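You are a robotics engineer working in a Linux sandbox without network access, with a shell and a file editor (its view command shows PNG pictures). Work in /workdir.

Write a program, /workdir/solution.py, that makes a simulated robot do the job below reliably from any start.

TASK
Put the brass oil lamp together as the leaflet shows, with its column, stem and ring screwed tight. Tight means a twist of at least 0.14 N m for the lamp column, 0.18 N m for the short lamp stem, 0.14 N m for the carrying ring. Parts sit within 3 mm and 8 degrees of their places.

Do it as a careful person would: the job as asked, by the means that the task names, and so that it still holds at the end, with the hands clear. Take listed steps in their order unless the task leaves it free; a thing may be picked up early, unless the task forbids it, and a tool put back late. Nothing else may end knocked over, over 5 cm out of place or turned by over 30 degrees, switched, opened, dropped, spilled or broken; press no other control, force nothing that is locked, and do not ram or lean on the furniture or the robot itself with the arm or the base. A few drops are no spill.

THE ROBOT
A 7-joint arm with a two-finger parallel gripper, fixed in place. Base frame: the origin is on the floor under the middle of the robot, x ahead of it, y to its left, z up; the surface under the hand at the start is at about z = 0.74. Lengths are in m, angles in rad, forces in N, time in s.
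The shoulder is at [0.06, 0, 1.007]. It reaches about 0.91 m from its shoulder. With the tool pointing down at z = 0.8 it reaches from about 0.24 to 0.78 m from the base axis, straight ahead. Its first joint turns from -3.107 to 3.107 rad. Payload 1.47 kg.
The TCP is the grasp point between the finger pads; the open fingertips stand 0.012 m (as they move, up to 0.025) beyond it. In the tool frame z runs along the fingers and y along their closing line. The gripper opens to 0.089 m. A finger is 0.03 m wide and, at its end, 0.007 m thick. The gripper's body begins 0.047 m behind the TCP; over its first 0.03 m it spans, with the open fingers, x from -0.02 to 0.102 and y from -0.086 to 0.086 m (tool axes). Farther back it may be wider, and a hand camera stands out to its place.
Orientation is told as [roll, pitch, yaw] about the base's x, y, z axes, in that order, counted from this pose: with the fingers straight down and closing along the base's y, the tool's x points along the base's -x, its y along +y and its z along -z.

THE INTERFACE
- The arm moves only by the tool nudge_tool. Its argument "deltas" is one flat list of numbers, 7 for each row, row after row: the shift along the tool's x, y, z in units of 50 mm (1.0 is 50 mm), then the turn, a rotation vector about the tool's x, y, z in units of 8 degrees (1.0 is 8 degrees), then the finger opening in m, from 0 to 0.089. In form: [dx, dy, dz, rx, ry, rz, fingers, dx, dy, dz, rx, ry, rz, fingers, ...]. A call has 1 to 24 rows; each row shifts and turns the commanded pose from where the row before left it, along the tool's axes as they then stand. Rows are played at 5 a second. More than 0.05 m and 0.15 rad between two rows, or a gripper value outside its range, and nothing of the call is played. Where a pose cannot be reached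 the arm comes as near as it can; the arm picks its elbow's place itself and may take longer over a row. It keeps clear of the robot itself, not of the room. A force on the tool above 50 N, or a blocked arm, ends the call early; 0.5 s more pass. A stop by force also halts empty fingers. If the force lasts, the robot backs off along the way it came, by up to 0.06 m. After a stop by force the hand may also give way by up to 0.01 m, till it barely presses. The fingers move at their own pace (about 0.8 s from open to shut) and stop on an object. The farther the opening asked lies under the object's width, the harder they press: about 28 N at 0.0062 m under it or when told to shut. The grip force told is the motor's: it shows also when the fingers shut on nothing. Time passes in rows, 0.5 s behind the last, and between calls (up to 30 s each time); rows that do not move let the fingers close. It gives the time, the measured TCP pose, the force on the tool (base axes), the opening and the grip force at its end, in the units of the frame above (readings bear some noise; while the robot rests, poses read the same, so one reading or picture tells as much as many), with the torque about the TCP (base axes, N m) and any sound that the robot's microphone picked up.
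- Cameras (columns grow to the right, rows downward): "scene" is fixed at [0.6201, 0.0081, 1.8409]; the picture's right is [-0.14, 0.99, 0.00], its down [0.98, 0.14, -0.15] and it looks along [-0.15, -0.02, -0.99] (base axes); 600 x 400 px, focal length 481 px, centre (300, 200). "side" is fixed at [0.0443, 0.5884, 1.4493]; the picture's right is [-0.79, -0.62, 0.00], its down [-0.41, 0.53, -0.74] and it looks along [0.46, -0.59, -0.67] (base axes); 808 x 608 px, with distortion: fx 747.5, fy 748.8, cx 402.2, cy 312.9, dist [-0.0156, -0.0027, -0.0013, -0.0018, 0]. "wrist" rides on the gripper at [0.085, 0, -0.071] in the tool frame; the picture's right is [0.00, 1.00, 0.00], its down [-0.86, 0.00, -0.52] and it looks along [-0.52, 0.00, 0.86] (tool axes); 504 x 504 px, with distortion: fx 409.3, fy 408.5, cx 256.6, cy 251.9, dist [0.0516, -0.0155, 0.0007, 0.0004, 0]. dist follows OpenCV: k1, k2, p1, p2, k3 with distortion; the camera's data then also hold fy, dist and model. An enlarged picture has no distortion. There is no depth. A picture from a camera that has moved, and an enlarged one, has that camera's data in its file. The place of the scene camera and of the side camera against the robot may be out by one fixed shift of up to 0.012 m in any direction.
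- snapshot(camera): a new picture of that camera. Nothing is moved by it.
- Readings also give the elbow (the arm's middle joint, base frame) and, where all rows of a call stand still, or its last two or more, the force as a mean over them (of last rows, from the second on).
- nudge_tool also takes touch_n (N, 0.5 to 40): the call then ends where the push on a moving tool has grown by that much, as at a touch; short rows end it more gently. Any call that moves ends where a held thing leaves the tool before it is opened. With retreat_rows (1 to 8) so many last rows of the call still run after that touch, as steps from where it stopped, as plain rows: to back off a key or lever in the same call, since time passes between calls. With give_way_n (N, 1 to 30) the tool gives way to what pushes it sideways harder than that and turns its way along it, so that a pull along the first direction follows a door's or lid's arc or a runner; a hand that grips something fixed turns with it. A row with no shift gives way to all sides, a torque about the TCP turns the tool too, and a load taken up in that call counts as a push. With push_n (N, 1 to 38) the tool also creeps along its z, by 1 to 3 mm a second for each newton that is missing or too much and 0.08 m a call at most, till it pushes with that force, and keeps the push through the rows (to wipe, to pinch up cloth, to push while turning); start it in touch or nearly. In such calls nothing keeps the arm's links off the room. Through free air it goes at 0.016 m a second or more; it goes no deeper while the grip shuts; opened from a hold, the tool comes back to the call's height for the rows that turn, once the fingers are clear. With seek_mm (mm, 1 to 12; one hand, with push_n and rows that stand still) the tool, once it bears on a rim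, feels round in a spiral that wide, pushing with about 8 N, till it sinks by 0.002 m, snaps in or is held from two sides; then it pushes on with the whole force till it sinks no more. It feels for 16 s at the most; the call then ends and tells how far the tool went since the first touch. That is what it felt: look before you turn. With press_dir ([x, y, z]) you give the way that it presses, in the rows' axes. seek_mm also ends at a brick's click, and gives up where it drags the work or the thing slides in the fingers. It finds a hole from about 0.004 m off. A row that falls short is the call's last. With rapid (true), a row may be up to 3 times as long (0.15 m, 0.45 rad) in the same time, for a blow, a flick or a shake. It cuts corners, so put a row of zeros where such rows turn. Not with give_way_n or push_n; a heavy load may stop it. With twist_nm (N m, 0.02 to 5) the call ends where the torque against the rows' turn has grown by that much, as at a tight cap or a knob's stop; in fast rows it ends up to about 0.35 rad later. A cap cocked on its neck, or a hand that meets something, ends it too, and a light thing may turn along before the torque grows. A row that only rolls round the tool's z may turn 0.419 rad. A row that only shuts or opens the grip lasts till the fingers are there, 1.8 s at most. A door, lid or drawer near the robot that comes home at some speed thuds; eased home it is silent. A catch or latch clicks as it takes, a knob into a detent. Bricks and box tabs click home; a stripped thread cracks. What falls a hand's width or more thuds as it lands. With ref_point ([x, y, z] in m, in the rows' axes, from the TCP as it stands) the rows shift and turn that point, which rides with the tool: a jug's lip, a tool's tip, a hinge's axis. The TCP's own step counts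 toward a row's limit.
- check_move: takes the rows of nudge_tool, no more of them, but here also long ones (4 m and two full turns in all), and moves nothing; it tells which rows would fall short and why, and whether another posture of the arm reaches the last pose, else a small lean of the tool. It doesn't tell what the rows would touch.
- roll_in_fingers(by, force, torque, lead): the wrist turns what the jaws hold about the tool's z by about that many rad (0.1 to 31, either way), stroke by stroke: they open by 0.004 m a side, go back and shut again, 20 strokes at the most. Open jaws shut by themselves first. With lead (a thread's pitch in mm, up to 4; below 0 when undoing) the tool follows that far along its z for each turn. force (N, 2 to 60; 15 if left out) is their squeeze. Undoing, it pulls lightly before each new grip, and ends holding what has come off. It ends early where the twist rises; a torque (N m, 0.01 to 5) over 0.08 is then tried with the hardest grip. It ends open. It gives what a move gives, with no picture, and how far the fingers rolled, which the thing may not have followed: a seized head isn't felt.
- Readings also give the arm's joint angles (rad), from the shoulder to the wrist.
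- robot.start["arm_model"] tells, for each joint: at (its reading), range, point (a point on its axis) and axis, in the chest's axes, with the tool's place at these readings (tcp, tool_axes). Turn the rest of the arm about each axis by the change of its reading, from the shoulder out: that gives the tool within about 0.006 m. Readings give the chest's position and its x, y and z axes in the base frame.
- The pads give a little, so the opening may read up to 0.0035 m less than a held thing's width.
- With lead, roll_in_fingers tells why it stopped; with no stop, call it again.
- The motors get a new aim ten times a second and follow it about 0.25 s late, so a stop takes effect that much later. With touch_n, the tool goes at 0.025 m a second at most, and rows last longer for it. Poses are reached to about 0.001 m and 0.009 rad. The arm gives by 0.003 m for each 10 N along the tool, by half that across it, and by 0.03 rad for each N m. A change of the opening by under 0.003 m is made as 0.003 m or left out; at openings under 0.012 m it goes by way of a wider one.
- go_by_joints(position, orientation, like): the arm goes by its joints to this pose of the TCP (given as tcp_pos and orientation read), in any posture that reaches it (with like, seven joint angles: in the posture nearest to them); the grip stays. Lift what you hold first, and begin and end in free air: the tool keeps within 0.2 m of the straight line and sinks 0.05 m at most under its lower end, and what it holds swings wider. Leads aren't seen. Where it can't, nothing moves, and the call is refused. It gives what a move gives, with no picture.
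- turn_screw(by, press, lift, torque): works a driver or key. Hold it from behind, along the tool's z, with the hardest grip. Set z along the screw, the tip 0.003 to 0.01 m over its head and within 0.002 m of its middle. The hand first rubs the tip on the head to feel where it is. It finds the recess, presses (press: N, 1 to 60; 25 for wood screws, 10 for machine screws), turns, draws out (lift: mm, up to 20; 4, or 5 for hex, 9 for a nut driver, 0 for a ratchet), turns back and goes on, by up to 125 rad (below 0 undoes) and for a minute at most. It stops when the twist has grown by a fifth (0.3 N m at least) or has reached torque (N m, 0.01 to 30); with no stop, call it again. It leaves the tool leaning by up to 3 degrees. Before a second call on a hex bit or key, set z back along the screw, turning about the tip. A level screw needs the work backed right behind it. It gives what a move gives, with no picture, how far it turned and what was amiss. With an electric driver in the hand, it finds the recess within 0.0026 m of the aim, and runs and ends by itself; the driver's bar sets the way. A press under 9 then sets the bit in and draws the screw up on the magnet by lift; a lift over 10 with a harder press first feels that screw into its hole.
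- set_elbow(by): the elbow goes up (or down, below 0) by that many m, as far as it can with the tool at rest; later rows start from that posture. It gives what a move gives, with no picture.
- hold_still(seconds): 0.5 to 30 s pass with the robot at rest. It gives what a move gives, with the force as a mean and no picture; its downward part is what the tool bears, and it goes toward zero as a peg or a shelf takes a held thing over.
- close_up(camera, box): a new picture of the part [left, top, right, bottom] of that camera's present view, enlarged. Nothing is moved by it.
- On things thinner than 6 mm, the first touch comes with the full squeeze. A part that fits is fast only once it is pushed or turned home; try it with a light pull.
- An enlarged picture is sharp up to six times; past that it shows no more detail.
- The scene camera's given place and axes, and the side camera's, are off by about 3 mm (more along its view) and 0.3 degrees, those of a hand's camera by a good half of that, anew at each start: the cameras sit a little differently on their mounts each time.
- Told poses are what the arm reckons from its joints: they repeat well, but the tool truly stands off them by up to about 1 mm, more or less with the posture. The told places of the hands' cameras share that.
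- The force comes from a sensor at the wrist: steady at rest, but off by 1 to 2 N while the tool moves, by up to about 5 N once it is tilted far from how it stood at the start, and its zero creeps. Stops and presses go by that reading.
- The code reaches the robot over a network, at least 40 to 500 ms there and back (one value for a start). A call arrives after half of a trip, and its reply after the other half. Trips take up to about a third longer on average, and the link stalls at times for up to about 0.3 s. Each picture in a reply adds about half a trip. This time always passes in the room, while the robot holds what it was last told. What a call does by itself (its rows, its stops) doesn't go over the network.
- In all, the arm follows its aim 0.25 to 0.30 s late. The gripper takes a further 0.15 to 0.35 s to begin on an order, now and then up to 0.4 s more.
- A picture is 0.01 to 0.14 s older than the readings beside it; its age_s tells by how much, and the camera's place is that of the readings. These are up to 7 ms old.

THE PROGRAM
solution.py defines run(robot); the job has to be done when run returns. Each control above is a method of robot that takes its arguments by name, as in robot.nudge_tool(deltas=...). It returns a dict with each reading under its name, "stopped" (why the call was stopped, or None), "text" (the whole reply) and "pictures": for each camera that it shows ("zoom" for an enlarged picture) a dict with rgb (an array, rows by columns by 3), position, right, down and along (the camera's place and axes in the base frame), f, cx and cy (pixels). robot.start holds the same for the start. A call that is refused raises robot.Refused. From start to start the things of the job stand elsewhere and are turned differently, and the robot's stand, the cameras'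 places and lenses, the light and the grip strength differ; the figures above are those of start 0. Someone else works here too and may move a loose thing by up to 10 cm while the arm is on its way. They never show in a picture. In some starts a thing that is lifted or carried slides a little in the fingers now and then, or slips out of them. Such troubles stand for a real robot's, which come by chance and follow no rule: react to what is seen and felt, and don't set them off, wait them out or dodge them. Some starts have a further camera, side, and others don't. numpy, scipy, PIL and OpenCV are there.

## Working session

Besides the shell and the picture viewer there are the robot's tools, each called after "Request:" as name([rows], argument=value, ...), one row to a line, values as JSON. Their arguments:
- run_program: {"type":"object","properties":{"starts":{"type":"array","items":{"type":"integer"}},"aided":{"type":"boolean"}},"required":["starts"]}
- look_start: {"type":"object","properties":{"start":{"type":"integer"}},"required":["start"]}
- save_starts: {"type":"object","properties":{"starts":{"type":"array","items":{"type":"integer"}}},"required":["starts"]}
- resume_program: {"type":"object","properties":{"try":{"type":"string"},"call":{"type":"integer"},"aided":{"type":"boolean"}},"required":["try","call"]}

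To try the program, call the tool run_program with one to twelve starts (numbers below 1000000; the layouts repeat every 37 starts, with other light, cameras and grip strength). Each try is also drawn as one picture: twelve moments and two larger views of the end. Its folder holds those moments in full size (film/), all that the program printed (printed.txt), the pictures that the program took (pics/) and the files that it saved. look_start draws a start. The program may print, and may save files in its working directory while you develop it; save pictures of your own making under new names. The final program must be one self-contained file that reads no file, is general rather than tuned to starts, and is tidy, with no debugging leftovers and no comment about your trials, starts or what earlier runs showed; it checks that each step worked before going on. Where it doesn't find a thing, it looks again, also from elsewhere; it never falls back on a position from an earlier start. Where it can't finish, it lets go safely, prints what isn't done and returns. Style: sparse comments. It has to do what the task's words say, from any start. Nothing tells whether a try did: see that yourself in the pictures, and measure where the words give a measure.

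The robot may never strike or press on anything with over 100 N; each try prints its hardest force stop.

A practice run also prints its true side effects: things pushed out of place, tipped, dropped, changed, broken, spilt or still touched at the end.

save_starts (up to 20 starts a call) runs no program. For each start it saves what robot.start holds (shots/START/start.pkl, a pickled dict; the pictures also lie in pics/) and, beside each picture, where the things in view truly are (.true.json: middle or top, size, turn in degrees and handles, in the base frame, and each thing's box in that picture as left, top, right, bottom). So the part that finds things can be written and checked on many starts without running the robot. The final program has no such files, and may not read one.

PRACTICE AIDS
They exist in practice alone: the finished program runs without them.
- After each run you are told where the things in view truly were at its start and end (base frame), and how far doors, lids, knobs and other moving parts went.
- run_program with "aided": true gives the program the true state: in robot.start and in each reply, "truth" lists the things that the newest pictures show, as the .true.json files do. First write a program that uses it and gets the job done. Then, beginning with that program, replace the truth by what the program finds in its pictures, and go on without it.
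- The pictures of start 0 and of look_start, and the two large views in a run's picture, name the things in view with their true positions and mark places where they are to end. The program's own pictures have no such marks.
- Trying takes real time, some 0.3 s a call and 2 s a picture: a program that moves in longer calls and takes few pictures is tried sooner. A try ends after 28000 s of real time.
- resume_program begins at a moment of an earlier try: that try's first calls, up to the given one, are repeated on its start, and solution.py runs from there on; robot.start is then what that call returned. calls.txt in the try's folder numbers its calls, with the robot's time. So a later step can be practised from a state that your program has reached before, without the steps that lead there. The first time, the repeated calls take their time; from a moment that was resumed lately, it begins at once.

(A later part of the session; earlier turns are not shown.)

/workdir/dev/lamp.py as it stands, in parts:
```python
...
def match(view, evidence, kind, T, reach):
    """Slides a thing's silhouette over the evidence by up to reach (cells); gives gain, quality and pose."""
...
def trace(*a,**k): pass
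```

```bash
cd /workdir && cat > dev/margins.py <<'E'
import sys,glob,re,collections
import numpy as np
D=collections.defaultdict(list)
num=r'(-?[\d.]+(?:e-?\d+)?|nan)'
K='(foot|column|font|lid|stem|ring|wick holder|shade)'
for f in sorted(sum([glob.glob(f'/workdir/runs/{g}_*/trace.txt') for g in sys.argv[1:]],[])):
    n=f.split('/')[-2]; held=None
    for l in open(f):
        m=re.match(r'\s*[\d.]+ c(\d+) (.*)',l)
        if not m: continue
        c,t=m.groups(); tag=f'{n[9:]}c{c}'
        for name,pat in (('locate>.55',f'locate {K} {num}'),('pick>.5',f'pick {K} {num}'),('hold>.6',f'hold {K} \\S+ {num}'),('sits>.7',f'sits {K} {num}')):
            m=re.match(pat,t)
            if m:
                D[name+' '+m[1]].append((float(m[2]),tag))
                if name.startswith(('hold','pick')): held=m[1]
        m=re.match(f'target {num}',t)
        if m: D['target>.45 '+held].append((float(m[1]),tag))
        m=re.match(f'track {num}',t)
        if m: D['track>.55'].append((float(m[1]),tag))
        if re.match('SEEK|PROBE|SETBACK|ground|joint|NOTE (drag|astray|room|vet)|SOUND',t) and not (t.startswith('ground') and abs(float(t.split()[1]))<4) and not t.startswith('joint'): print(tag,held,t[:130].rstrip())
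for k in sorted(D):
    v=sorted((x for x in D[k] if x[0]==x[0])); print(k,len(D[k]),'nan',len(D[k])-len(v),' '.join(f'{a:.2f}@{b}' for a,b in v[:4]))
E
python3 dev/margins.py 086
```

```text
379c148 lid SEEK 19.65 -0.3412 [ 0.033  0.766 -0.341] stopped in row 2: it sank and bears again, or is held from two sides; the commanded pose
379c260 ring SEEK 7.915 -0.01105 [ 0.069  0.378 -0.011] stopped in row 2: it sank and bears again, or is held from two sides; the commanded pos
389c19 None ground 7.675
389c139 lid SETBACK the lid slipped out of the fingers
389c174 lid SEEK 20.25 0.04721 [0.151 0.33  0.047] stopped in row 2: it sank and bears again, or is held from two sides; the commanded pose is
389c203 stem SEEK 9.124 0.9468 [-0.419  0.828  0.947] stopped in row 2: it sank and bears again, or is held from two sides; the commanded pose
401c75 column SEEK 8.156 -0.3724 [ 1.079 -4.544 -0.372] None
401c144 font SEEK 54 -0.4268 [-0.289  0.347 -0.427] stopped in row 2: it sank and bears again, or is held from two sides; the commanded pose is
401c174 lid SEEK 19.93 -0.5727 [ 0.035 -0.051 -0.573] stopped in row 2: it sank and bears again, or is held from two sides; the commanded pose
402c150 lid SEEK 19.62 -0.6735 [-0.518  0.807 -0.673] stopped in row 2: it sank and bears again, or is held from two sides; the commanded pose
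402c178 stem SEEK 10.15 1.944 [-0.609 -0.775  1.944] stopped in row 2: it sank and bears again, or is held from two sides; the commanded pose i
403c56 foot NOTE vet stem [0.8   0.21  0.755] 2.912 2.912
403c164 font SEEK 54.26 -0.1335 [-0.549 -0.82  -0.134] stopped in row 2: it sank and bears again, or is held from two sides; the commanded pose
404c57 foot NOTE vet stem [ 0.732 -0.     0.754] 2.407 2.407
404c139 font SEEK 53.32 -0.1751 [-0.191  0.873 -0.175] stopped in row 2: it sank and bears again, or is held from two sides; the commanded pose
404c249 ring SETBACK the fingers missed the ring
406c37 None NOTE vet stem [ 0.311 -0.006  0.754] 3.557 2.747
406c125 font SEEK 53.9 0.002009 [-0.454 -0.148  0.002] stopped in row 2: it sank and bears again, or is held from two sides; the commanded pose
406c154 lid SEEK 18.79 -2.002 [ 0.249 -0.696 -2.002] None
406c185 stem SEEK 7.932 -0.2966 [ 0.538 -1.422 -0.297] stopped in row 2: it sank and bears again, or is held from two sides; the commanded pose
406c360 wick holder PROBE [0. 1. 0.]
406c363 wick holder PROBE [-0.866  0.5    0.   ]
406c489 shade PROBE [0. 1. 0.]
407c113 font SETBACK the font has shifted in the fingers
407c242 ring SETBACK the ring has shifted in the fingers
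407c447 shade SETBACK the shade has shifted in the fingers
408c38 None NOTE vet stem [ 0.553 -0.571  0.766] 2.839 2.839
408c61 column SEEK 8.074 -0.09292 [-3.511 -0.131 -0.093] None
408c157 lid SEEK 20.38 0.08421 [ 0.143 -1.161  0.084] stopped in row 2: it sank and bears again, or is held from two sides; the commanded pose
408c187 stem SEEK 8.33 0.6408 [-0.649 -0.5    0.641] None
408c543 shade PROBE [0. 1. 0.]
409c135 lid SETBACK the lid is not where it was
409c249 ring SETBACK the ring has shifted in the fingers
410c38 None NOTE vet ring [0.836 0.278 0.751] 4.565 4.565
410c41 None NOTE vet stem [0.674 0.382 0.754] 4.338 0.6936
410c48 stem SETBACK the stem slipped out of the fingers
410c73 column SEEK 8.674 0.2997 [ 0.3   -1.709  0.3  ] stopped in row 2: it sank and bears again, or is held from two sides; the commanded pose
410c143 font SEEK 52.34 -0.7523 [-0.288 -1.048 -0.752] stopped in row 2: it sank and bears again, or is held from two sides; the commanded pose
410c155 lid SETBACK the lid is not where it was
410c270 ring SETBACK the ring slipped out of the fingers
410c289 ring NOTE drag ring [0.828 0.289 0.762] [-0.044  0.095  0.   ] 44.06
410c298 ring NOTE drag ring [0.789 0.375 0.762] [-0.073  0.075  0.   ] 44
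hold>.6 column 37 nan 0 0.88@408c57 0.89@406c57 0.91@404c68 0.91@410c69
hold>.6 font 38 nan 0 0.92@408c121 0.92@407c110 0.92@405c112 0.92@405c115
hold>.6 foot 3 nan 0 0.96@404c43 0.96@403c43 0.97@401c43
hold>.6 lid 36 nan 0 0.91@401c166 0.94@406c149 0.94@406c146 0.94@401c169
hold>.6 ring 42 nan 0 0.90@402c243 0.91@408c271 0.92@402c240 0.92@408c268
hold>.6 shade 73 nan 0 0.94@406c478 0.95@402c478 0.95@409c501 0.95@403c492
hold>.6 stem 36 nan 0 0.85@408c180 0.85@408c183 0.86@404c193 0.86@379c173
hold>.6 wick holder 150 nan 0 0.88@407c378 0.90@408c353 0.90@406c357 0.90@404c427
locate>.55 column 13 nan 0 0.89@405c38 0.90@379c37 0.90@406c40 0.92@402c37
locate>.55 font 12 nan 0 0.87@402c102 0.88@404c119 0.88@403c146 0.89@408c109
locate>.55 foot 15 nan 0 0.92@406c22 0.93@408c23 0.93@402c22 0.94@404c23
locate>.55 lid 15 nan 0 0.92@406c134 0.94@410c152 0.94@405c130 0.94@389c132
locate>.55 ring 21 nan 0 0.81@408c255 0.83@410c38 0.83@410c263 0.87@402c227
locate>.55 shade 24 nan 0 0.97@407c469 0.98@402c465 0.98@402c431 0.98@410c601
locate>.55 stem 17 nan 0 0.96@409c167 0.98@406c37 0.98@405c158 0.99@410c41
locate>.55 wick holder 54 nan 0 0.86@405c416 0.88@389c383 0.89@404c353 0.90@402c370
pick>.5 column 13 nan 0 0.77@404c63 0.77@406c43 0.78@407c40 0.79@408c44
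pick>.5 font 12 nan 0 0.67@401c127 0.69@408c112 0.76@402c105 0.84@406c108
pick>.5 foot 3 nan 0 0.91@404c38 0.94@403c38 0.97@401c38
pick>.5 lid 15 nan 0 0.00@410c155 0.07@409c135 0.94@410c163 0.95@406c137
pick>.5 ring 18 nan 0 0.82@410c266 0.88@404c243 0.88@408c258 0.91@406c244
pick>.5 shade 24 nan 0 0.90@406c513 0.91@408c496 0.94@407c472 0.94@402c434
pick>.5 stem 13 nan 0 0.84@402c162 0.92@410c44 0.93@407c163 0.94@410c190
pick>.5 wick holder 54 nan 0 0.83@408c433 0.89@406c327 0.89@404c385 0.90@402c344
sits>.7 column 12 nan 0 0.90@406c102 0.90@408c106 0.93@402c99 0.93@404c116
sits>.7 font 12 nan 0 0.84@406c131 0.88@405c126 0.88@379c126 0.89@408c134
sits>.7 lid 12 nan 0 0.88@408c163 0.89@406c160 0.91@404c173 0.92@379c154
sits>.7 ring 24 nan 0 0.83@408c558 0.87@404c534 0.88@402c496 0.89@407c498
sits>.7 shade 48 nan 0 0.72@410c643 0.77@406c540 0.81@406c540 0.87@408c558
sits>.7 stem 12 nan 0 0.85@406c237 0.89@410c260 0.89@379c224 0.89@403c273
sits>.7 wick holder 97 nan 0 0.75@389c513 0.77@406c540 0.78@408c558 0.78@408c558
target>.45 column 12 nan 0 0.78@403c95 0.82@408c57 0.84@406c57 0.84@407c52
target>.45 font 12 nan 0 0.64@406c120 0.66@404c134 0.67@379c116 0.69@389c119
target>.45 lid 12 nan 0 0.83@404c163 0.87@410c174 0.88@406c149 0.89@407c147
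target>.45 ring 12 nan 0 0.64@408c271 0.80@406c258 0.86@402c243 0.89@405c265
target>.45 shade 24 nan 0 0.83@406c486 0.87@404c488 0.89@408c509 0.89@410c617
target>.45 stem 12 nan 0 0.65@402c174 0.69@407c175 0.72@404c193 0.74@403c221
target>.45 wick holder 48 nan 0 0.74@379c373 0.80@403c439 0.81@408c356 0.81@408c415
track>.55 158 nan 0 0.72@379c512 0.72@405c155 0.73@408c163 0.74@406c160
```

Request:
run_program(starts=[411,412,413,414,415,416,417,418,419,420,421,422])

```text
start 411: the program ran to its end; ended at 1053 s after 562 calls; force stops 0; side effects: none; picture: runs/087_start411/film.png
truly, at the start (base frame, m): lamp foot middle [0.614, 0.256, 0.762], turned -32.0 degrees; four-beaked oil font middle [0.246, 0.464, 0.758], turned -112.0 degrees; wick holder middle [0.433, 0.346, 0.758], turned -28.0 degrees; wick holder middle [0.531, 0.339, 0.758], turned -17.0 degrees; wick holder middle [0.574, 0.493, 0.758], turned -119.0 degrees; wick holder middle [0.494, 0.406, 0.758], turned 36.0 degrees; font lid middle [0.37, 0.256, 0.75], turned 68.0 degrees; lamp shade middle [0.604, 0.059, 0.793], turned -40.0 degrees; lamp shade middle [0.673, 0.002, 0.793], turned -40.0 degrees; lamp column middle [0.787, 0.135, 0.767], turned 29.0 degrees; short lamp stem middle [0.769, 0.052, 0.754], turned 12.0 degrees; carrying ring middle [0.857, 0.235, 0.748], turned -177.0 degrees; shade block middle [0.639, 0.03, 0.751], turned -40.0 degrees
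truly, at the end (base frame, m): lamp foot middle [0.526, 0.208, 0.762], turned -33.0 degrees; four-beaked oil font middle [0.526, 0.208, 0.85], turned -39.0 degrees; wick holder middle [0.535, 0.131, 0.875], turned -47.0 degrees; wick holder middle [0.518, 0.286, 0.875], turned -15.0 degrees; wick holder middle [0.449, 0.2, 0.875], turned 163.0 degrees; wick holder middle [0.604, 0.217, 0.875], turned -41.0 degrees; font lid middle [0.527, 0.208, 0.876], turned 44.0 degrees; lamp shade middle [0.474, 0.249, 0.9], turned 51.0 degrees; lamp shade middle [0.578, 0.168, 0.9], turned -129.0 degrees; lamp column middle [0.526, 0.208, 0.835], turned 134.0 degrees; short lamp stem middle [0.526, 0.208, 0.917], turned 66.0 degrees; carrying ring middle [0.526, 0.208, 0.969], turned -176.0 degrees; shade block middle [0.638, 0.03, 0.751], turned -40.0 degrees
The column is tight at 0.25 N m.
The stem is tight at 0.31 N m.
The ring is tight at 0.33 N m.

start 412: the program ran to its end; ended at 804 s after 559 calls; force stops 0; side effects: none; picture: runs/087_start412/film.png
truly, at the start (base frame, m): lamp foot middle [0.636, 0.379, 0.762], turned -94.0 degrees; four-beaked oil font middle [0.374, 0.436, 0.758], turned -20.0 degrees; wick holder middle [0.586, 0.522, 0.758], turned 116.0 degrees; wick holder middle [0.415, 0.278, 0.758], turned -28.0 degrees; wick holder middle [0.262, 0.493, 0.758], turned -6.0 degrees; wick holder middle [0.531, 0.293, 0.758], turned 125.0 degrees; font lid middle [0.195, 0.611, 0.75], turned 130.0 degrees; lamp shade middle [0.686, 0.117, 0.793], turned -50.0 degrees; lamp shade middle [0.744, 0.048, 0.793], turned -50.0 degrees; lamp column middle [0.627, 0.164, 0.756], turned -95.0 degrees; short lamp stem middle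 [0.813, -0.02, 0.754], turned -175.0 degrees; carrying ring middle [0.594, 0.086, 0.748], turned 91.0 degrees
truly, at the end (base frame, m): lamp foot middle [0.557, 0.335, 0.762], turned -94.0 degrees; four-beaked oil font middle [0.557, 0.335, 0.85], turned -38.0 degrees; wick holder middle [0.635, 0.344, 0.875], turned -162.0 degrees; wick holder middle [0.567, 0.257, 0.875], turned -48.0 degrees; wick holder middle [0.548, 0.412, 0.875], turned 15.0 degrees; wick holder middle [0.48, 0.325, 0.875], turned 164.0 degrees; font lid middle [0.557, 0.335, 0.876], turned 75.0 degrees; lamp shade middle [0.609, 0.294, 0.9], turned 52.0 degrees; lamp shade middle [0.505, 0.375, 0.9], turned -128.0 degrees; lamp column middle [0.557, 0.335, 0.835], turned -108.0 degrees; short lamp stem middle [0.557, 0.335, 0.917], turned -87.0 degrees; carrying ring middle [0.557, 0.335, 0.969], turned 22.0 degrees; shade block middle [0.715, 0.083, 0.751], turned -50.0 degrees
The column is tight at 0.24 N m.
The stem is tight at 0.30 N m.
The ring is tight at 0.31 N m.
Setback: the shade has shifted in the fingers.

start 413: the program ran to its end; ended at 700 s after 489 calls; force stops 0; side effects: none; picture: runs/087_start413/film.png
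truly, at the start (base frame, m): lamp foot middle [0.477, -0.04, 0.762], turned -90.0 degrees; four-beaked oil font middle [0.4, 0.183, 0.758], turned -109.0 degrees; wick holder middle [0.535, 0.325, 0.758], turned -2.0 degrees; wick holder middle [0.674, 0.147, 0.758], turned 74.0 degrees; wick holder middle [0.654, -0.042, 0.758], turned -16.0 degrees; wick holder middle [0.628, 0.123, 0.758], turned -55.0 degrees; font lid middle [0.419, 0.434, 0.75], turned 48.0 degrees; lamp shade middle [0.447, -0.211, 0.793], turned -91.0 degrees; lamp shade middle [0.446, -0.301, 0.793], turned -91.0 degrees; lamp column middle [0.373, -0.273, 0.761], turned 179.0 degrees; short lamp stem middle [0.622, -0.416, 0.754], turned -145.0 degrees; carrying ring middle [0.531, -0.513, 0.748], turned -46.0 degrees; wick block middle [0.59, 0.23, 0.749], turned -90.0 degrees
truly, at the end (base frame, m): lamp foot middle [0.477, -0.041, 0.762], turned -90.0 degrees; four-beaked oil font middle [0.476, -0.041, 0.85], turned -96.0 degrees; wick holder middle [0.537, 0.009, 0.875], turned -37.0 degrees; wick holder middle [0.416, -0.09, 0.875], turned 38.0 degrees; wick holder middle [0.526, -0.101, 0.875], turned 28.0 degrees; wick holder middle [0.427, 0.019, 0.875], turned -71.0 degrees; font lid middle [0.477, -0.041, 0.876], turned -29.0 degrees; lamp shade middle [0.482, 0.025, 0.9], turned -6.0 degrees; lamp shade middle [0.47, -0.107, 0.9], turned 174.0 degrees; lamp column middle [0.477, -0.041, 0.835], turned -44.0 degrees; short lamp stem middle [0.477, -0.041, 0.917], turned -129.0 degrees; carrying ring middle [0.477, -0.041, 0.969], turned -54.0 degrees; shade block middle [0.447, -0.256, 0.751], turned -91.0 degrees
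The column is tight at 0.25 N m.
The stem is tight at 0.33 N m.
The ring is tight at 0.34 N m.

start 414: the program ran to its end; ended at 859 s after 539 calls; force stops 0; side effects: none; picture: runs/087_start414/film.png
truly, at the start (base frame, m): lamp foot middle [0.508, 0.101, 0.762], turned 56.0 degrees; four-beaked oil font middle [0.292, 0.401, 0.758], turned -13.0 degrees; wick holder middle [0.442, 0.249, 0.758], turned 72.0 degrees; wick holder middle [0.41, 0.321, 0.758], turned -169.0 degrees; wick holder middle [0.128, 0.578, 0.758], turned -73.0 degrees; wick holder middle [0.243, 0.617, 0.758], turned -52.0 degrees; font lid middle [0.442, 0.654, 0.75], turned -110.0 degrees; lamp shade middle [0.622, 0.021, 0.793], turned -45.0 degrees; lamp shade middle [0.685, -0.044, 0.793], turned -45.0 degrees; lamp column middle [0.553, 0.26, 0.756], turned -119.0 degrees; short lamp stem middle [0.553, -0.022, 0.753], turned -64.0 degrees; carrying ring middle [0.868, 0.094, 0.748], turned -15.0 degrees; wick block middle [0.396, 0.509, 0.749], turned -45.0 degrees
truly, at the end (base frame, m): lamp foot middle [0.508, 0.101, 0.762], turned 57.0 degrees; four-beaked oil font middle [0.508, 0.101, 0.85], turned -82.0 degrees; wick holder middle [0.46, 0.039, 0.875], turned 50.0 degrees; wick holder middle [0.555, 0.163, 0.875], turned 168.0 degrees; wick holder middle [0.446, 0.148, 0.875], turned -95.0 degrees; wick holder middle [0.57, 0.054, 0.875], turned -93.0 degrees; font lid middle [0.508, 0.101, 0.876], turned -162.0 degrees; lamp shade middle [0.499, 0.166, 0.9], turned 8.0 degrees; lamp shade middle [0.517, 0.035, 0.9], turned 8.0 degrees; lamp column middle [0.508, 0.101, 0.835], turned 70.0 degrees; short lamp stem middle [0.508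, 0.101, 0.917], turned 43.0 degrees; carrying ring middle [0.508, 0.101, 0.969], turned -26.0 degrees; shade block middle [0.653, -0.011, 0.751], turned -45.0 degrees
The column is tight at 0.24 N m.
The stem is tight at 0.34 N m.
Setback: the fingers missed the ring.
The ring is tight at 0.37 N m.

start 415: the program ran to its end; ended at 763 s after 499 calls; force stops 0; side effects: none; picture: runs/087_start415/film.png
truly, at the start (base frame, m): lamp foot middle [0.518, -0.217, 0.762], turned 67.0 degrees; four-beaked oil font middle [0.456, 0.018, 0.758], turned 53.0 degrees; wick holder middle [0.644, -0.119, 0.758], turned -47.0 degrees; wick holder middle [0.651, 0.198, 0.758], turned 147.0 degrees; wick holder middle [0.586, -0.02, 0.758], turned -84.0 degrees; wick holder middle [0.643, 0.242, 0.758], turned -128.0 degrees; font lid middle [0.566, 0.366, 0.75], turned 76.0 degrees; lamp shade middle [0.396, -0.378, 0.793], turned -76.0 degrees; lamp shade middle [0.417, -0.465, 0.793], turned -76.0 degrees; lamp column middle [0.695, -0.043, 0.756], turned 107.0 degrees; short lamp stem middle [0.36, -0.226, 0.753], turned -156.0 degrees; carrying ring middle [0.673, -0.341, 0.748], turned -169.0 degrees; wick block middle [0.59, 0.13, 0.749], turned -90.0 degrees
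truly, at the end (base frame, m): lamp foot middle [0.518, -0.218, 0.762], turned 67.0 degrees; four-beaked oil font middle [0.518, -0.218, 0.85], turned 98.0 degrees; wick holder middle [0.581, -0.266, 0.875], turned -49.0 degrees; wick holder middle [0.471, -0.28, 0.875], turned 124.0 degrees; wick holder middle [0.565, -0.156, 0.875], turned -107.0 degrees; wick holder middle [0.456, -0.171, 0.875], turned -151.0 degrees; font lid middle [0.518, -0.218, 0.876], turned -1.0 degrees; lamp shade middle [0.509, -0.153, 0.9], turned 8.0 degrees; lamp shade middle [0.527, -0.284, 0.9], turned -172.0 degrees; lamp column middle [0.518, -0.218, 0.835], turned 126.0 degrees; short lamp stem middle [0.518, -0.218, 0.917], turned -169.0 degrees; carrying ring middle [0.518, -0.218, 0.969], turned 162.0 degrees; shade block middle [0.406, -0.421, 0.751], turned -76.0 degrees; peg board middle [0.56, -0.45, 0.751], turned -90.0 degrees
The column is tight at 0.24 N m.
The stem is tight at 0.32 N m.
The ring is tight at 0.36 N m.

start 416: the program ran to its end; ended at 809 s after 513 calls; force stops 0; side effects: none; picture: runs/087_start416/film.png
truly, at the start (base frame, m): lamp foot middle [0.564, 0.095, 0.762], turned 174.0 degrees; four-beaked oil font middle [0.355, 0.329, 0.758], turned 89.0 degrees; wick holder middle [0.548, 0.266, 0.758], turned -176.0 degrees; wick holder middle [0.497, 0.419, 0.758], turned 157.0 degrees; wick holder middle [0.606, 0.247, 0.758], turned 131.0 degrees; wick holder middle [0.651, 0.498, 0.758], turned -146.0 degrees; font lid middle [0.38, 0.554, 0.75], turned -55.0 degrees; lamp shade middle [0.439, -0.065, 0.793], turned -98.0 degrees; lamp shade middle [0.426, -0.154, 0.793], turned -98.0 degrees; lamp column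 middle [0.668, -0.31, 0.76], turned -114.0 degrees; short lamp stem middle [0.663, -0.02, 0.753], turned -115.0 degrees; carrying ring middle [0.322, -0.242, 0.748], turned -72.0 degrees; wick block middle [0.59, 0.38, 0.749], turned -90.0 degrees
truly, at the end (base frame, m): lamp foot middle [0.56, 0.094, 0.762], turned 174.0 degrees; four-beaked oil font middle [0.56, 0.094, 0.85], turned -111.0 degrees; wick holder middle [0.529, 0.166, 0.875], turned 173.0 degrees; wick holder middle [0.632, 0.125, 0.875], turned 66.0 degrees; wick holder middle [0.592, 0.023, 0.875], turned 79.0 degrees; wick holder middle [0.488, 0.063, 0.875], turned -101.0 degrees; font lid middle [0.56, 0.094, 0.876], turned -105.0 degrees; lamp shade middle [0.584, 0.155, 0.9], turned -21.0 degrees; lamp shade middle [0.535, 0.032, 0.9], turned 159.0 degrees; lamp column middle [0.56, 0.094, 0.835], turned -165.0 degrees; short lamp stem middle [0.56, 0.094, 0.917], turned -124.0 degrees; carrying ring middle [0.56, 0.094, 0.969], turned 27.0 degrees; shade block middle [0.432, -0.109, 0.751], turned -98.0 degrees; peg board middle [0.653, -0.182, 0.751], turned -84.0 degrees
The column is tight at 0.24 N m.
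The stem is tight at 0.32 N m.
The ring is tight at 0.41 N m.

start 417: the program ran to its end; ended at 1690 s after 1038 calls; force stops 0; side effects: none; picture: runs/087_start417/film.png
truly, at the start (base frame, m): lamp foot middle [0.397, -0.039, 0.762], turned 4.0 degrees; four-beaked oil font middle [0.393, 0.146, 0.758], turned 96.0 degrees; wick holder middle [0.649, -0.05, 0.758], turned -141.0 degrees; wick holder middle [0.454, 0.275, 0.758], turned -91.0 degrees; wick holder middle [0.646, -0.147, 0.758], turned -62.0 degrees; wick holder middle [0.588, -0.095, 0.758], turned 69.0 degrees; font lid middle [0.366, 0.326, 0.75], turned 171.0 degrees; lamp shade middle [0.451, -0.227, 0.793], turned -112.0 degrees; lamp shade middle [0.418, -0.311, 0.793], turned -111.0 degrees; lamp column middle [0.531, -0.204, 0.755], turned 123.0 degrees; short lamp stem middle [0.478, -0.385, 0.754], turned 93.0 degrees; carrying ring middle [0.559, -0.265, 0.755], turned -78.0 degrees; shade block middle [0.435, -0.269, 0.751], turned -111.0 degrees; peg board middle [0.564, -0.353, 0.751], turned -111.0 degrees; leaflet middle [0.796, -0.081, 0.873], turned -88.0 degrees
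truly, at the end (base frame, m): lamp foot middle [0.398, -0.039, 0.762], turned 2.0 degrees; four-beaked oil font middle [0.398, -0.039, 0.85], turned 86.0 degrees; wick holder middle [0.398, -0.255, 0.747], turned -169.0 degrees; wick holder middle [0.457, 0.013, 0.875], turned -102.0 degrees; wick holder middle [0.339, -0.09, 0.875], turned -56.0 degrees; wick holder middle [0.347, 0.019, 0.875], turned -174.0 degrees; font lid middle [0.399, -0.039, 0.876], turned 108.0 degrees; lamp shade middle [0.393, -0.105, 0.9], turned 176.0 degrees; lamp shade middle [0.403, 0.027, 0.9], turned -4.0 degrees; lamp column middle [0.398, -0.039, 0.835], turned 30.0 degrees; short lamp stem middle [0.398, -0.039, 0.917], turned 159.0 degrees; carrying ring middle [0.398, -0.039, 0.969], turned -50.0 degrees; shade block middle [0.434, -0.269, 0.751], turned -111.0 degrees; peg board middle [0.565, -0.353, 0.751], turned -111.0 degrees; wick block middle [0.54, 0.18, 0.749], turned -90.0 degrees; leaflet middle [0.796, -0.081, 0.873], turned -88.0 degrees
The column is tight at 0.24 N m.
The stem is tight at 0.38 N m.
The ring is tight at 0.48 N m.
Setback: the wick holder does not sit in its place.
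Setback: the wick holder cannot be taken where it lies.
Setback: the wick holder does not sit in its place.
Setback: the wick holder cannot be taken where it lies.
Setback: the wick holder cannot be made out.
Setback: the wick holder cannot be taken where it lies.
Setback: the wick holder cannot be made out.
Setback: the wick holder cannot be taken where it lies.
Setback: the wick holder cannot be made out.
Setback: the wick holder cannot be taken where it lies.
Setback: the wick holder cannot be made out.
Setback: the wick holder cannot be taken where it lies.
Not done: wick holder; the wick holder cannot be taken where it lies.

start 418: the program ran to its end; ended at 729 s after 501 calls; force stops 0; side effects: none; picture: runs/087_start418/film.png
truly, at the start (base frame, m): lamp foot middle [0.401, -0.22, 0.762], turned 26.0 degrees; four-beaked oil font middle [0.43, 0.03, 0.758], turned -90.0 degrees; wick holder middle [0.314, 0.183, 0.758], turned -110.0 degrees; wick holder middle [0.643, 0.06, 0.758], turned -159.0 degrees; wick holder middle [0.45, -0.078, 0.758], turned -108.0 degrees; wick holder middle [0.648, -0.246, 0.758], turned 116.0 degrees; font lid middle [0.462, 0.163, 0.75], turned -85.0 degrees; lamp shade middle [0.42, -0.38, 0.793], turned -117.0 degrees; lamp shade middle [0.38, -0.46, 0.793], turned -117.0 degrees; lamp column middle [0.648, -0.107, 0.756], turned -41.0 degrees; short lamp stem middle [0.67, -0.344, 0.754], turned 28.0 degrees; carrying ring middle [0.584, -0.411, 0.76], turned 92.0 degrees; wick block middle [0.59, 0.08, 0.749], turned -90.0 degrees
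truly, at the end (base frame, m): lamp foot middle [0.401, -0.22, 0.762], turned 26.0 degrees; four-beaked oil font middle [0.401, -0.22, 0.85], turned -128.0 degrees; wick holder middle [0.391, -0.142, 0.875], turned -177.0 degrees; wick holder middle [0.478, -0.209, 0.875], turned 155.0 degrees; wick holder middle [0.411, -0.297, 0.875], turned -176.0 degrees; wick holder middle [0.324, -0.23, 0.875], turned 107.0 degrees; font lid middle [0.401, -0.22, 0.876], turned -152.0 degrees; lamp shade middle [0.441, -0.167, 0.9], turned -38.0 degrees; lamp shade middle [0.361, -0.272, 0.9], turned 142.0 degrees; lamp column middle [0.401, -0.22, 0.835], turned 50.0 degrees; short lamp stem middle [0.401, -0.22, 0.917], turned -23.0 degrees; carrying ring middle [0.401, -0.22, 0.969], turned 161.0 degrees; shade block middle [0.4, -0.42, 0.751], turned -117.0 degrees
The column is tight at 0.23 N m.
The stem is tight at 0.32 N m.
The ring is tight at 0.32 N m.

start 419: the program ran to its end; ended at 682 s after 493 calls; force stops 0; side effects: none; picture: runs/087_start419/film.png
truly, at the start (base frame, m): lamp foot middle [0.559, -0.026, 0.762], turned 93.0 degrees; four-beaked oil font middle [0.35, 0.085, 0.758], turned 158.0 degrees; wick holder middle [0.405, -0.16, 0.758], turned 63.0 degrees; wick holder middle [0.681, 0.272, 0.758], turned 35.0 degrees; wick holder middle [0.441, -0.073, 0.758], turned -175.0 degrees; wick holder middle [0.479, 0.162, 0.758], turned -165.0 degrees; font lid middle [0.406, 0.341, 0.75], turned 103.0 degrees; lamp shade middle [0.29, -0.319, 0.793], turned -85.0 degrees; lamp shade middle [0.298, -0.408, 0.793], turned -85.0 degrees; lamp column middle [0.569, -0.25, 0.756], turned -168.0 degrees; short lamp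 stem middle [0.475, -0.251, 0.754], turned -29.0 degrees; carrying ring middle [0.541, -0.52, 0.748], turned 168.0 degrees; leaflet middle [0.773, -0.012, 0.873], turned -90.0 degrees; wick block middle [0.54, 0.18, 0.749], turned -90.0 degrees; shade block middle [0.294, -0.363, 0.751], turned -85.0 degrees; peg board middle [0.482, -0.445, 0.751], turned -86.0 degrees
truly, at the end (base frame, m): lamp foot middle [0.559, -0.027, 0.762], turned 93.0 degrees; four-beaked oil font middle [0.56, -0.026, 0.85], turned 67.0 degrees; wick holder middle [0.488, -0.056, 0.875], turned 110.0 degrees; wick holder middle [0.632, 0.003, 0.875], turned 23.0 degrees; wick holder middle [0.589, -0.099, 0.875], turned -169.0 degrees; wick holder middle [0.531, 0.046, 0.875], turned -157.0 degrees; font lid middle [0.56, -0.027, 0.876], turned 52.0 degrees; lamp shade middle [0.534, -0.087, 0.9], turned -23.0 degrees; lamp shade middle [0.585, 0.034, 0.9], turned 157.0 degrees; lamp column middle [0.559, -0.027, 0.835], turned 111.0 degrees; short lamp stem middle [0.559, -0.027, 0.917], turned 51.0 degrees; carrying ring middle [0.559, -0.027, 0.969], turned 173.0 degrees; leaflet middle [0.773, -0.012, 0.873], turned -90.0 degrees
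The column is tight at 0.23 N m.
The stem is tight at 0.35 N m.
The ring is tight at 0.31 N m.

start 420: the program ran to its end; ended at 785 s after 540 calls; force stops 0; side effects: none; picture: runs/087_start420/film.png
truly, at the start (base frame, m): lamp foot middle [0.521, -0.23, 0.762], turned -4.0 degrees; four-beaked oil font middle [0.336, 0.004, 0.758], turned 84.0 degrees; wick holder middle [0.487, -0.061, 0.758], turned 142.0 degrees; wick holder middle [0.501, 0.01, 0.758], turned -104.0 degrees; wick holder middle [0.523, 0.177, 0.758], turned 168.0 degrees; wick holder middle [0.628, -0.041, 0.758], turned 106.0 degrees; font lid middle [0.372, 0.25, 0.75], turned -1.0 degrees; lamp shade middle [0.354, -0.348, 0.793], turned -109.0 degrees; lamp shade middle [0.325, -0.433, 0.793], turned -109.0 degrees; lamp column middle [0.348, -0.162, 0.756], turned -135.0 degrees; short lamp stem middle [0.367, -0.281, 0.753], turned -103.0 degrees; carrying ring middle [0.655, -0.336, 0.748], turned -149.0 degrees; wick block middle [0.59, 0.08, 0.749], turned -90.0 degrees
truly, at the end (base frame, m): lamp foot middle [0.521, -0.23, 0.762], turned -4.0 degrees; four-beaked oil font middle [0.522, -0.23, 0.85], turned 23.0 degrees; wick holder middle [0.449, -0.201, 0.875], turned 124.0 degrees; wick holder middle [0.551, -0.158, 0.875], turned -121.0 degrees; wick holder middle [0.492, -0.303, 0.875], turned 129.0 degrees; wick holder middle [0.594, -0.26, 0.875], turned 109.0 degrees; font lid middle [0.522, -0.23, 0.876], turned -59.0 degrees; lamp shade middle [0.583, -0.205, 0.9], turned -67.0 degrees; lamp shade middle [0.461, -0.256, 0.9], turned 113.0 degrees; lamp column middle [0.521, -0.23, 0.835], turned -83.0 degrees; short lamp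 stem middle [0.521, -0.23, 0.917], turned 94.0 degrees; carrying ring middle [0.521, -0.23, 0.969], turned 125.0 degrees; shade block middle [0.339, -0.39, 0.751], turned -109.0 degrees; peg board middle [0.56, -0.5, 0.751], turned -90.0 degrees
The column is tight at 0.24 N m.
Setback: the fingers missed the font.
The stem is tight at 0.30 N m.
The ring is tight at 0.31 N m.

start 421: the program ran to its end; ended at 700 s after 500 calls; force stops 0; side effects: none; picture: runs/087_start421/film.png
truly, at the start (base frame, m): lamp foot middle [0.327, -0.234, 0.762], turned -93.0 degrees; four-beaked oil font middle [0.506, -0.07, 0.758], turned -101.0 degrees; wick holder middle [0.415, 0.098, 0.758], turned 176.0 degrees; wick holder middle [0.649, 0.096, 0.747], turned -78.0 degrees; wick holder middle [0.308, -0.11, 0.758], turned 104.0 degrees; wick holder middle [0.537, -0.268, 0.758], turned -118.0 degrees; font lid middle [0.38, 0.322, 0.75], turned 118.0 degrees; lamp shade middle [0.321, -0.399, 0.793], turned -70.0 degrees; lamp shade middle [0.352, -0.484, 0.793], turned -70.0 degrees; lamp column middle [0.591, -0.537, 0.756], turned -11.0 degrees; short lamp stem middle [0.634, -0.271, 0.754], turned 72.0 degrees; carrying ring middle [0.618, -0.365, 0.748], turned -11.0 degrees; wick block middle [0.587, 0.124, 0.749], turned -81.0 degrees; leaflet middle [0.793, -0.146, 0.873], turned -92.0 degrees
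truly, at the end (base frame, m): lamp foot middle [0.327, -0.234, 0.762], turned -93.0 degrees; four-beaked oil font middle [0.328, -0.234, 0.85], turned -142.0 degrees; wick holder middle [0.405, -0.244, 0.875], turned 134.0 degrees; wick holder middle [0.25, -0.225, 0.875], turned -96.0 degrees; wick holder middle [0.336, -0.157, 0.875], turned 82.0 degrees; wick holder middle [0.319, -0.312, 0.875], turned -80.0 degrees; font lid middle [0.327, -0.234, 0.876], turned 15.0 degrees; lamp shade middle [0.379, -0.193, 0.9], turned -52.0 degrees; lamp shade middle [0.276, -0.276, 0.9], turned 128.0 degrees; lamp column middle [0.327, -0.234, 0.835], turned 180.0 degrees; short lamp stem middle [0.327, -0.234, 0.917], turned -44.0 degrees; carrying ring middle [0.327, -0.234, 0.969], turned -102.0 degrees; shade block middle [0.336, -0.441, 0.751], turned -70.0 degrees
The column is tight at 0.26 N m.
The stem is tight at 0.32 N m.
The ring is tight at 0.33 N m.
Setback: the shade has shifted in the fingers.
Setback: the shade has shifted in the fingers.

start 422: the program ran to its end; ended at 819 s after 513 calls; force stops 0; side effects: none; picture: runs/087_start422/film.png
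truly, at the start (base frame, m): lamp foot middle [0.449, -0.253, 0.762], turned 17.0 degrees; four-beaked oil font middle [0.455, -0.049, 0.758], turned -21.0 degrees; wick holder middle [0.622, -0.15, 0.758], turned 92.0 degrees; wick holder middle [0.729, -0.054, 0.758], turned -102.0 degrees; wick holder middle [0.691, -0.087, 0.758], turned -34.0 degrees; wick holder middle [0.66, -0.279, 0.758], turned 94.0 degrees; font lid middle [0.454, 0.149, 0.75], turned -62.0 degrees; lamp shade middle [0.365, -0.412, 0.793], turned -122.0 degrees; lamp shade middle [0.317, -0.488, 0.793], turned -122.0 degrees; lamp column middle [0.562, -0.411, 0.756], turned 124.0 degrees; short lamp stem middle [0.642, -0.627, 0.754], turned -5.0 degrees; carrying ring middle [0.481, -0.459, 0.748], turned 176.0 degrees; shade block middle [0.341, -0.45, 0.751], turned -122.0 degrees
truly, at the end (base frame, m): lamp foot middle [0.449, -0.253, 0.762], turned 17.0 degrees; four-beaked oil font middle [0.449, -0.253, 0.85], turned -128.0 degrees; wick holder middle [0.527, -0.243, 0.875], turned 63.0 degrees; wick holder middle [0.372, -0.262, 0.875], turned -150.0 degrees; wick holder middle [0.458, -0.331, 0.875], turned -62.0 degrees; wick holder middle [0.439, -0.175, 0.875], turned 105.0 degrees; font lid middle [0.449, -0.253, 0.876], turned -130.0 degrees; lamp shade middle [0.49, -0.201, 0.9], turned -38.0 degrees; lamp shade middle [0.408, -0.305, 0.9], turned 142.0 degrees; lamp column middle [0.449, -0.253, 0.835], turned -157.0 degrees; short lamp stem middle [0.449, -0.253, 0.917], turned -180.0 degrees; carrying ring middle [0.449, -0.253, 0.969], turned 148.0 degrees; shade block middle [0.34, -0.45, 0.751], turned -122.0 degrees
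The column is tight at 0.24 N m.
The stem is tight at 0.28 N m.
The ring is tight at 0.35 N m.
```

```bash
cd /workdir && awk '/NOTE tight ring/{f=1} f' runs/087_start417/trace.txt | grep -v -- '-- $' | cut -c1-210 | head -130
```

```text
 484.1 c301 NOTE tight ring True 0.243 0.01 [0.16 0.19 0.2  0.23 0.22 0.22 0.23 0.23 0.48] 
 489.9 c307 track 0.8916 [0.689 0.298 0.   ] 
 489.9 c307 font turned 0.8603 -0.4365 0 
 489.9 c307 ring turned 0.8387 2 0 
 489.9 c307 sits ring 0.9119 [-0.206  0.052  0.379] [-0.083 -0.063  0.022] #45
 492.9 c309 doubtful [] #46
 492.9 c310 locate wick holder 0.9405 [0.453 0.276 0.759] 0.01255 #47
 492.9 c310 plan wick holder 1.435 13 
 497.1 c313 pick wick holder 0.9722 [ 0.24  -0.004  0.852] lean 0.1547 [0.    0.008] 0.015 [ 0.62   0.234 -0.009  2.183 -0.002  0.723 -2.267] #48
 502.4 c316 shut 0.0144 27.8 [0.5 0.3 0.2] [ 0.715  0.249 -0.119] 
 504.3 c318 hold wick holder 0.9291 0.9291 [-0.331  0.216  0.475] [ 0.247 -0.29   0.002] 0.0144 #49
 506.1 c321 hold wick holder 0.9692 0.9692 [-0.249  0.005  0.299] [0.076 0.053 0.001] 0.0144 #50
 508.0 c324 hold wick holder 0.9596 0.9596 [-0.147  0.038  0.159] [0.016 0.283 0.001] 0.0144 #51
 508.0 c324 target 0.8956 [0.187 0.325 0.203] [ 0.136 -0.012  0.064] [ 0.028 -0.178 -0.007  2.381  0.012  0.939 -2.588] #52
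 514.0 c327 sink False -0.2123 [-0.1  0.1  2.4] [-0.03  0.1   0.01] [ 0.686 -0.035] 
 521.6 c335 track 0.8942 [ 0.792  0.205 -0.   ] 
 521.6 c335 font turned 0.9054 0.04797 0 
 521.6 c335 ring turned 0.9364 0.1883 0 
 521.6 c335 sits wick holder 0.9384 [-0.664 -0.653 -0.471] [-0.172  0.13  -0.001] #53
 524.7 c337 doubtful [('wick holder', 0.7, array([ 0.649, -0.05 ,  0.758]))] #54
 524.7 c338 locate wick holder 0.9063 [ 0.588 -0.095  0.759] 0.01448 #55
 524.7 c338 plan wick holder 1.411 13 
 528.3 c341 pick wick holder 0.9724 [ 0.175 -0.071  0.487] lean 0.1369 [0.    0.008] 0.015 [-0.195  0.393  0.017  1.95  -0.01   0.801 -2.264] #56
 533.7 c344 shut 0.0147 28 [0.4 0.  0.1] [-0.586  0.397 -0.513] 
 535.5 c346 hold wick holder 0.9399 0.9399 [-0.503  0.206  0.343] [-0.035 -0.125  0.   ] 0.0147 #57
 537.3 c349 hold wick holder 0.9458 0.9458 [-0.212 -0.006  0.254] [-0.001  0.205  0.001] 0.0147 #58
 539.2 c352 hold wick holder 0.9519 0.9519 [-0.11   0.021  0.136] [0.021 0.136 0.   ] 0.0147 #59
 539.2 c352 target 0.9224 [ 0.787  0.341 -0.109] [ 0.166 -0.166  0.021] [-0.23  -0.182 -0.017  2.388 -0.005  0.929 -2.063] #60
 545.2 c355 sink False 0.1946 [ 0.6 -0.3  2.2] [-0.04  0.05  0.02] [ 0.117 -0.634] 
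 553.1 c363 track 0.8857 [ 1.059  0.209 -0.   ] 
 553.1 c363 font turned 0.9016 -0.06045 0 
 553.1 c363 ring turned 0.9671 -0.1618 0 
 553.1 c363 sits wick holder 0.9511 [-1.115 -0.383 -0.366] [-0.098  0.21  -0.004] #61
 555.8 c366 locate wick holder 0.9227 [ 0.648 -0.049  0.759] 0.0155 #62
 555.8 c366 plan wick holder 2.106 13 
 559.6 c369 pick wick holder 0.9635 [ 0.346 -0.133  0.708] lean 0.3851 [0.    0.008] 0.015 [-0.08   0.555 -0.009  1.693  0.014  0.895 -1.925] #63
 565.1 c372 shut 0.0147 28.2 [0.6 0.2 0. ] [ 0.117  0.455 -0.086] 
 566.9 c374 hold wick holder 0.9329 0.9329 [-0.382  0.212  0.493] [ 0.05  -0.188  0.001] 0.0147 #64
 575.7 c380 hold wick holder 0.9382 0.9382 [-0.221  0.016  0.282] [-0.01   0.108  0.   ] 0.0147 #65
 577.5 c383 hold wick holder 0.9429 0.9429 [-0.134 -0.006  0.173] [0.016 0.135 0.   ] 0.0147 #66
 577.5 c383 target 0.9366 [ 0.56  -0.05   0.154] [0.184 0.327 0.045] [-0.312 -0.586  0.007  2.714  0.003  1.012 -1.861] #67
 584.4 c386 sink False -0.4213 [0.  0.2 2.6] [-0.05  0.04  0.  ] [ 0.896 -0.353] 
 594.0 c390 SOUND time_s: 594.0
tcp_pos: [0.3223, -0.0767, 1.2471]
orientation: [0.834, -0.892, -1.599]
ft_force: [0.4, 0.3, -0.2]
wrist_torque: [-0.05, -0.01, -0.07]
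grip_width: 0.0297
grip_force: 0.0
joint angles: [0.258, -0.764, 0.185, 2.19, 2.246, -1.173, 1.745]
elbow: [-0.1031, -0.0329, 1.254]
chest position: [-0.0001, 0.0001, 1.0071]
chest axes: [[1.0, 0.0, 0.0], [0.0, 1.0, 0.0], [0.0, 0.0, 1.0]]
heard: thud 
 594.0 c390 NOTE posture [ 0.258 -0.764  0.185  2.19   2.246 -1.173  1.745] [ 0.202 -1.305  0.044  2.573 -0.835  1.124 -1.655] 
 601.9 c396 track 0.9114 [ 1.386 -0.456 -0.   ] 
 601.9 c396 font turned 0.8649 1.749 0 
 601.9 c396 ring turned 1 -0.1184 0 
 601.9 c396 sits wick holder 0.3958 [-0.262 -1.949 -0.541] [ 1.065 -2.458 -0.021] #68
 609.9 c400 track 0.7823 [ 0.918 -0.28   0.   ] 
 609.9 c400 font turned 0.8681 0.1264 0 
 609.9 c400 ring turned 0.9474 1.199 0 
 609.9 c400 sits wick holder 0.3709 [-1.08  2.31  0.03] [ 0.535 -0.065 -0.002] #69
 609.9 c400 NOTE astray wick holder 0.4698 [-0.003  0.006  0.015] [23.902  1.458  2.012] #70
 609.9 c400 SETBACK the wick holder does not sit in its place 
 614.4 c402 doubtful [('wick holder', 0.83, array([ 0.499, -0.204,  0.748]))] #71
 614.4 c403 locate wick holder 0.9353 [ 0.646 -0.147  0.759] 0.02324 #72
 614.4 c403 plan wick holder 2.158 13 
 619.0 c406 pick wick holder 0.9264 [0.081 0.049 0.045] lean 0.2704 [0.    0.008] 0.015 [-0.237  0.599 -0.012  1.623  0.012  0.92   2.101] #73
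 624.6 c409 shut 0.0144 27.7 [0.7 0.2 0.4] [-0.149  0.137 -0.474] 
 626.5 c411 hold wick holder 0.944 0.944 [-0.168  0.225  0.185] [-0.038  0.096 -0.   ] 0.0144 #74
 632.5 c417 hold wick holder 0.9625 0.9625 [-0.061 -0.044  0.105] [0.045 0.151 0.001] 0.0144 #75
 634.4 c420 hold wick holder 0.9602 0.9602 [-0.079  0.032  0.086] [-0.035  0.081  0.   ] 0.0144 #76
 634.4 c420 target 0.8373 [ 0.644 -0.246 -0.164] [-0.018  0.206 -0.092] [-0.332 -0.571  0.016  2.705  0.014  1.007  1.925] #77
 636.4 c421 SOUND ntation: [0.0, -0.003, 0.89]
ft_force: [0.7, 0.0, -0.2]
wrist_torque: [-0.01, 0.11, 0.01]
grip_width: 0.0144
grip_force: 28.5
joint angles: [-0.333, -0.553, 0.016, 2.724, 0.014, 0.97, 1.925]
elbow: [-0.0431, 0.0361, 1.2841]
joints allow a turn about the tool's z of: [2.094, -5.934]
chest position: [-0.0001, 0.0001, 1.0071]
chest axes: [[1.0, 0.0, 0.0], [0.0, 1.0, 0.0], [0.0, 0.0, 1.0]]
heard: thud 
 640.9 c423 stopped: stopped in row 13: the force on the tool changed by as much as was asked; the commanded po [0.6 0.2 0.4] [-0.04  0.07  0.01] 
 640.9 c423 sink True -0.1376 [0.6 0.2 0.4] [-0.04  0.07  0.01] [-0.014  0.275] 
 649.1 c431 track 0.7961 [ 1.289 -0.586  0.   ] 
 649.1 c431 font turned 0.8262 0.02978 0 
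 649.1 c431 ring turned 0.9846 0.174 0 
 649.1 c431 sits wick holder 0.9612 [-0.65   0.425  0.135] [ 0.22  -0.191 -0.001] #78
 652.0 c434 locate wick holder 0.9323 [ 0.499 -0.204  0.748] 90.24 #79
 652.0 c434 plan wick holder inf 0 
 652.0 c434 plan wick holder inf 0 
 652.0 c434 plan wick holder inf 0 
 652.0 c434 SETBACK the wick holder cannot be taken where it lies 
 657.2 c437 locate wick holder 0.9327 [ 0.5   -0.204  0.748] 90.28 #80
 657.2 c437 plan wick holder inf 0 
 657.2 c437 plan wick holder inf 0 
 657.2 c437 plan wick holder inf 0 
 657.2 c437 SETBACK the wick holder cannot be taken where it lies 
 662.5 c440 locate wick holder 0.965 [ 0.499 -0.204  0.748] 90.23 #81
 662.5 c440 plan wick holder inf 0 
 662.5 c440 plan wick holder inf 0 
 662.5 c440 plan wick holder 10.96 19 
 670.6 c443 pick wick holder 0.9038 [-0.143 -0.107 -0.135] lean 19.9 [-0.014  0.001] 0.015 [-0.262  0.522 -0.073  1.761 -0.215  1.131  0.941] #82
 676.0 c446 shut 0.0144 27.1 [0.3 0.2 0.4] [-0.239  0.459  0.117] 
 677.8 c448 hold wick holder 0.9471 0.9471 [-0.324  0.011  0.113] [-0.002  0.156  0.041] 0.0144 #83
 686.0 c453 hold wick holder 0.9591 0.9591 [-0.163 -0.024  0.138] [-0.004 -0.021  0.115] 0.0144 #84
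 687.9 c456 hold wick holder 0.9832 0.9832 [-0.099  0.003  0.101] [-0.004 -0.122  0.03 ] 0.0144 #85
 687.9 c456 target 0.8911 [ 0.94  -0.84  -0.424] [-0.144 -0.061  0.063] [ 0.787  0.522 -0.073  2.068 -0.663  2.005  2.777] #86
 694.2 c459 stopped: stopped in row 13: the force on the tool changed by as much as was asked; the commanded po [0.4 0.2 0.3] [-0.05 -0.02 -0.02] 
 694.2 c459 sink True 0.1908 [0.4 0.2 0.3] [-0.05 -0.02 -0.02] [-0.057 -0.077] 
 699.9 c465 track 0.9142 [ 1.263 -0.867 -0.   ] 
 699.9 c465 font turned 0.9607 -0.01614 0 
 699.9 c465 ring turned 0.9679 1.287 0 
 699.9 c465 sits wick holder 0.9695 [-0.333 -0.359 -0.013] [-0.015 -0.074  0.   ] #87
 704.7 c469 locate shade 0.9867 [ 0.45  -0.227  0.793] 0.04597 #88
 704.7 c469 plan shade 0.4017 0 
 710.2 c472 pick shade 0.9578 [ 0.013 -0.224  0.166] lean 0.1453 [0.    0.014] 0.056 [-0.513  0.051 -0.016  2.246  0.002  0.845 -0.161] #89
 716.1 c475 shut 0.0555 27.7 [0.7 0.1 0.1] [ 0.526 -0.595  1.403] 
 718.0 c477 hold shade 0.9964 0.9964 [-0.002  0.039 -0.524] [ 0.251 -0.253  0.038] 0.0555 #90
 721.6 c481 hold shade 0.9752 0.9752 [-0.029  0.002  0.154] [ 0.043  0.15  -0.05 ] 0.0555 #91
 723.4 c484 hold shade 0.9773 0.9773 [-0.06   0.01   0.097] [ 0.099 -0.053  0.007] 0.0555 #92
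 723.4 c484 target 0.8929 [ 0.622 -0.294 -0.259] [-0.223  0.095 -0.149] [-0.312 -0.405  0.009  2.442 -0.005  1.11   1.337] #93
 729.4 c487 sink False 3.033 [ 0.6  0.1 -0.7] [-0.03  0.08  0.  ] [-0.681  0.038] 
 731.4 c488 stopped: stopped in row 6: the force on the tool changed by as much as was asked; the commanded pos [0.1 0.4 0.3] [-0.06  0.04  0.01] 
 731.4 c488 sink True 0.4331 [0.1 0.4 0.3] [-0.06  0.04  0.01] [-0.281 -0.062] 
 732.9 c490 NOTE tipped 0.9917 -0.05733 #94
 738.3 c496 track 0.8001 [ 1.242 -0.022 -0.   ] 
```

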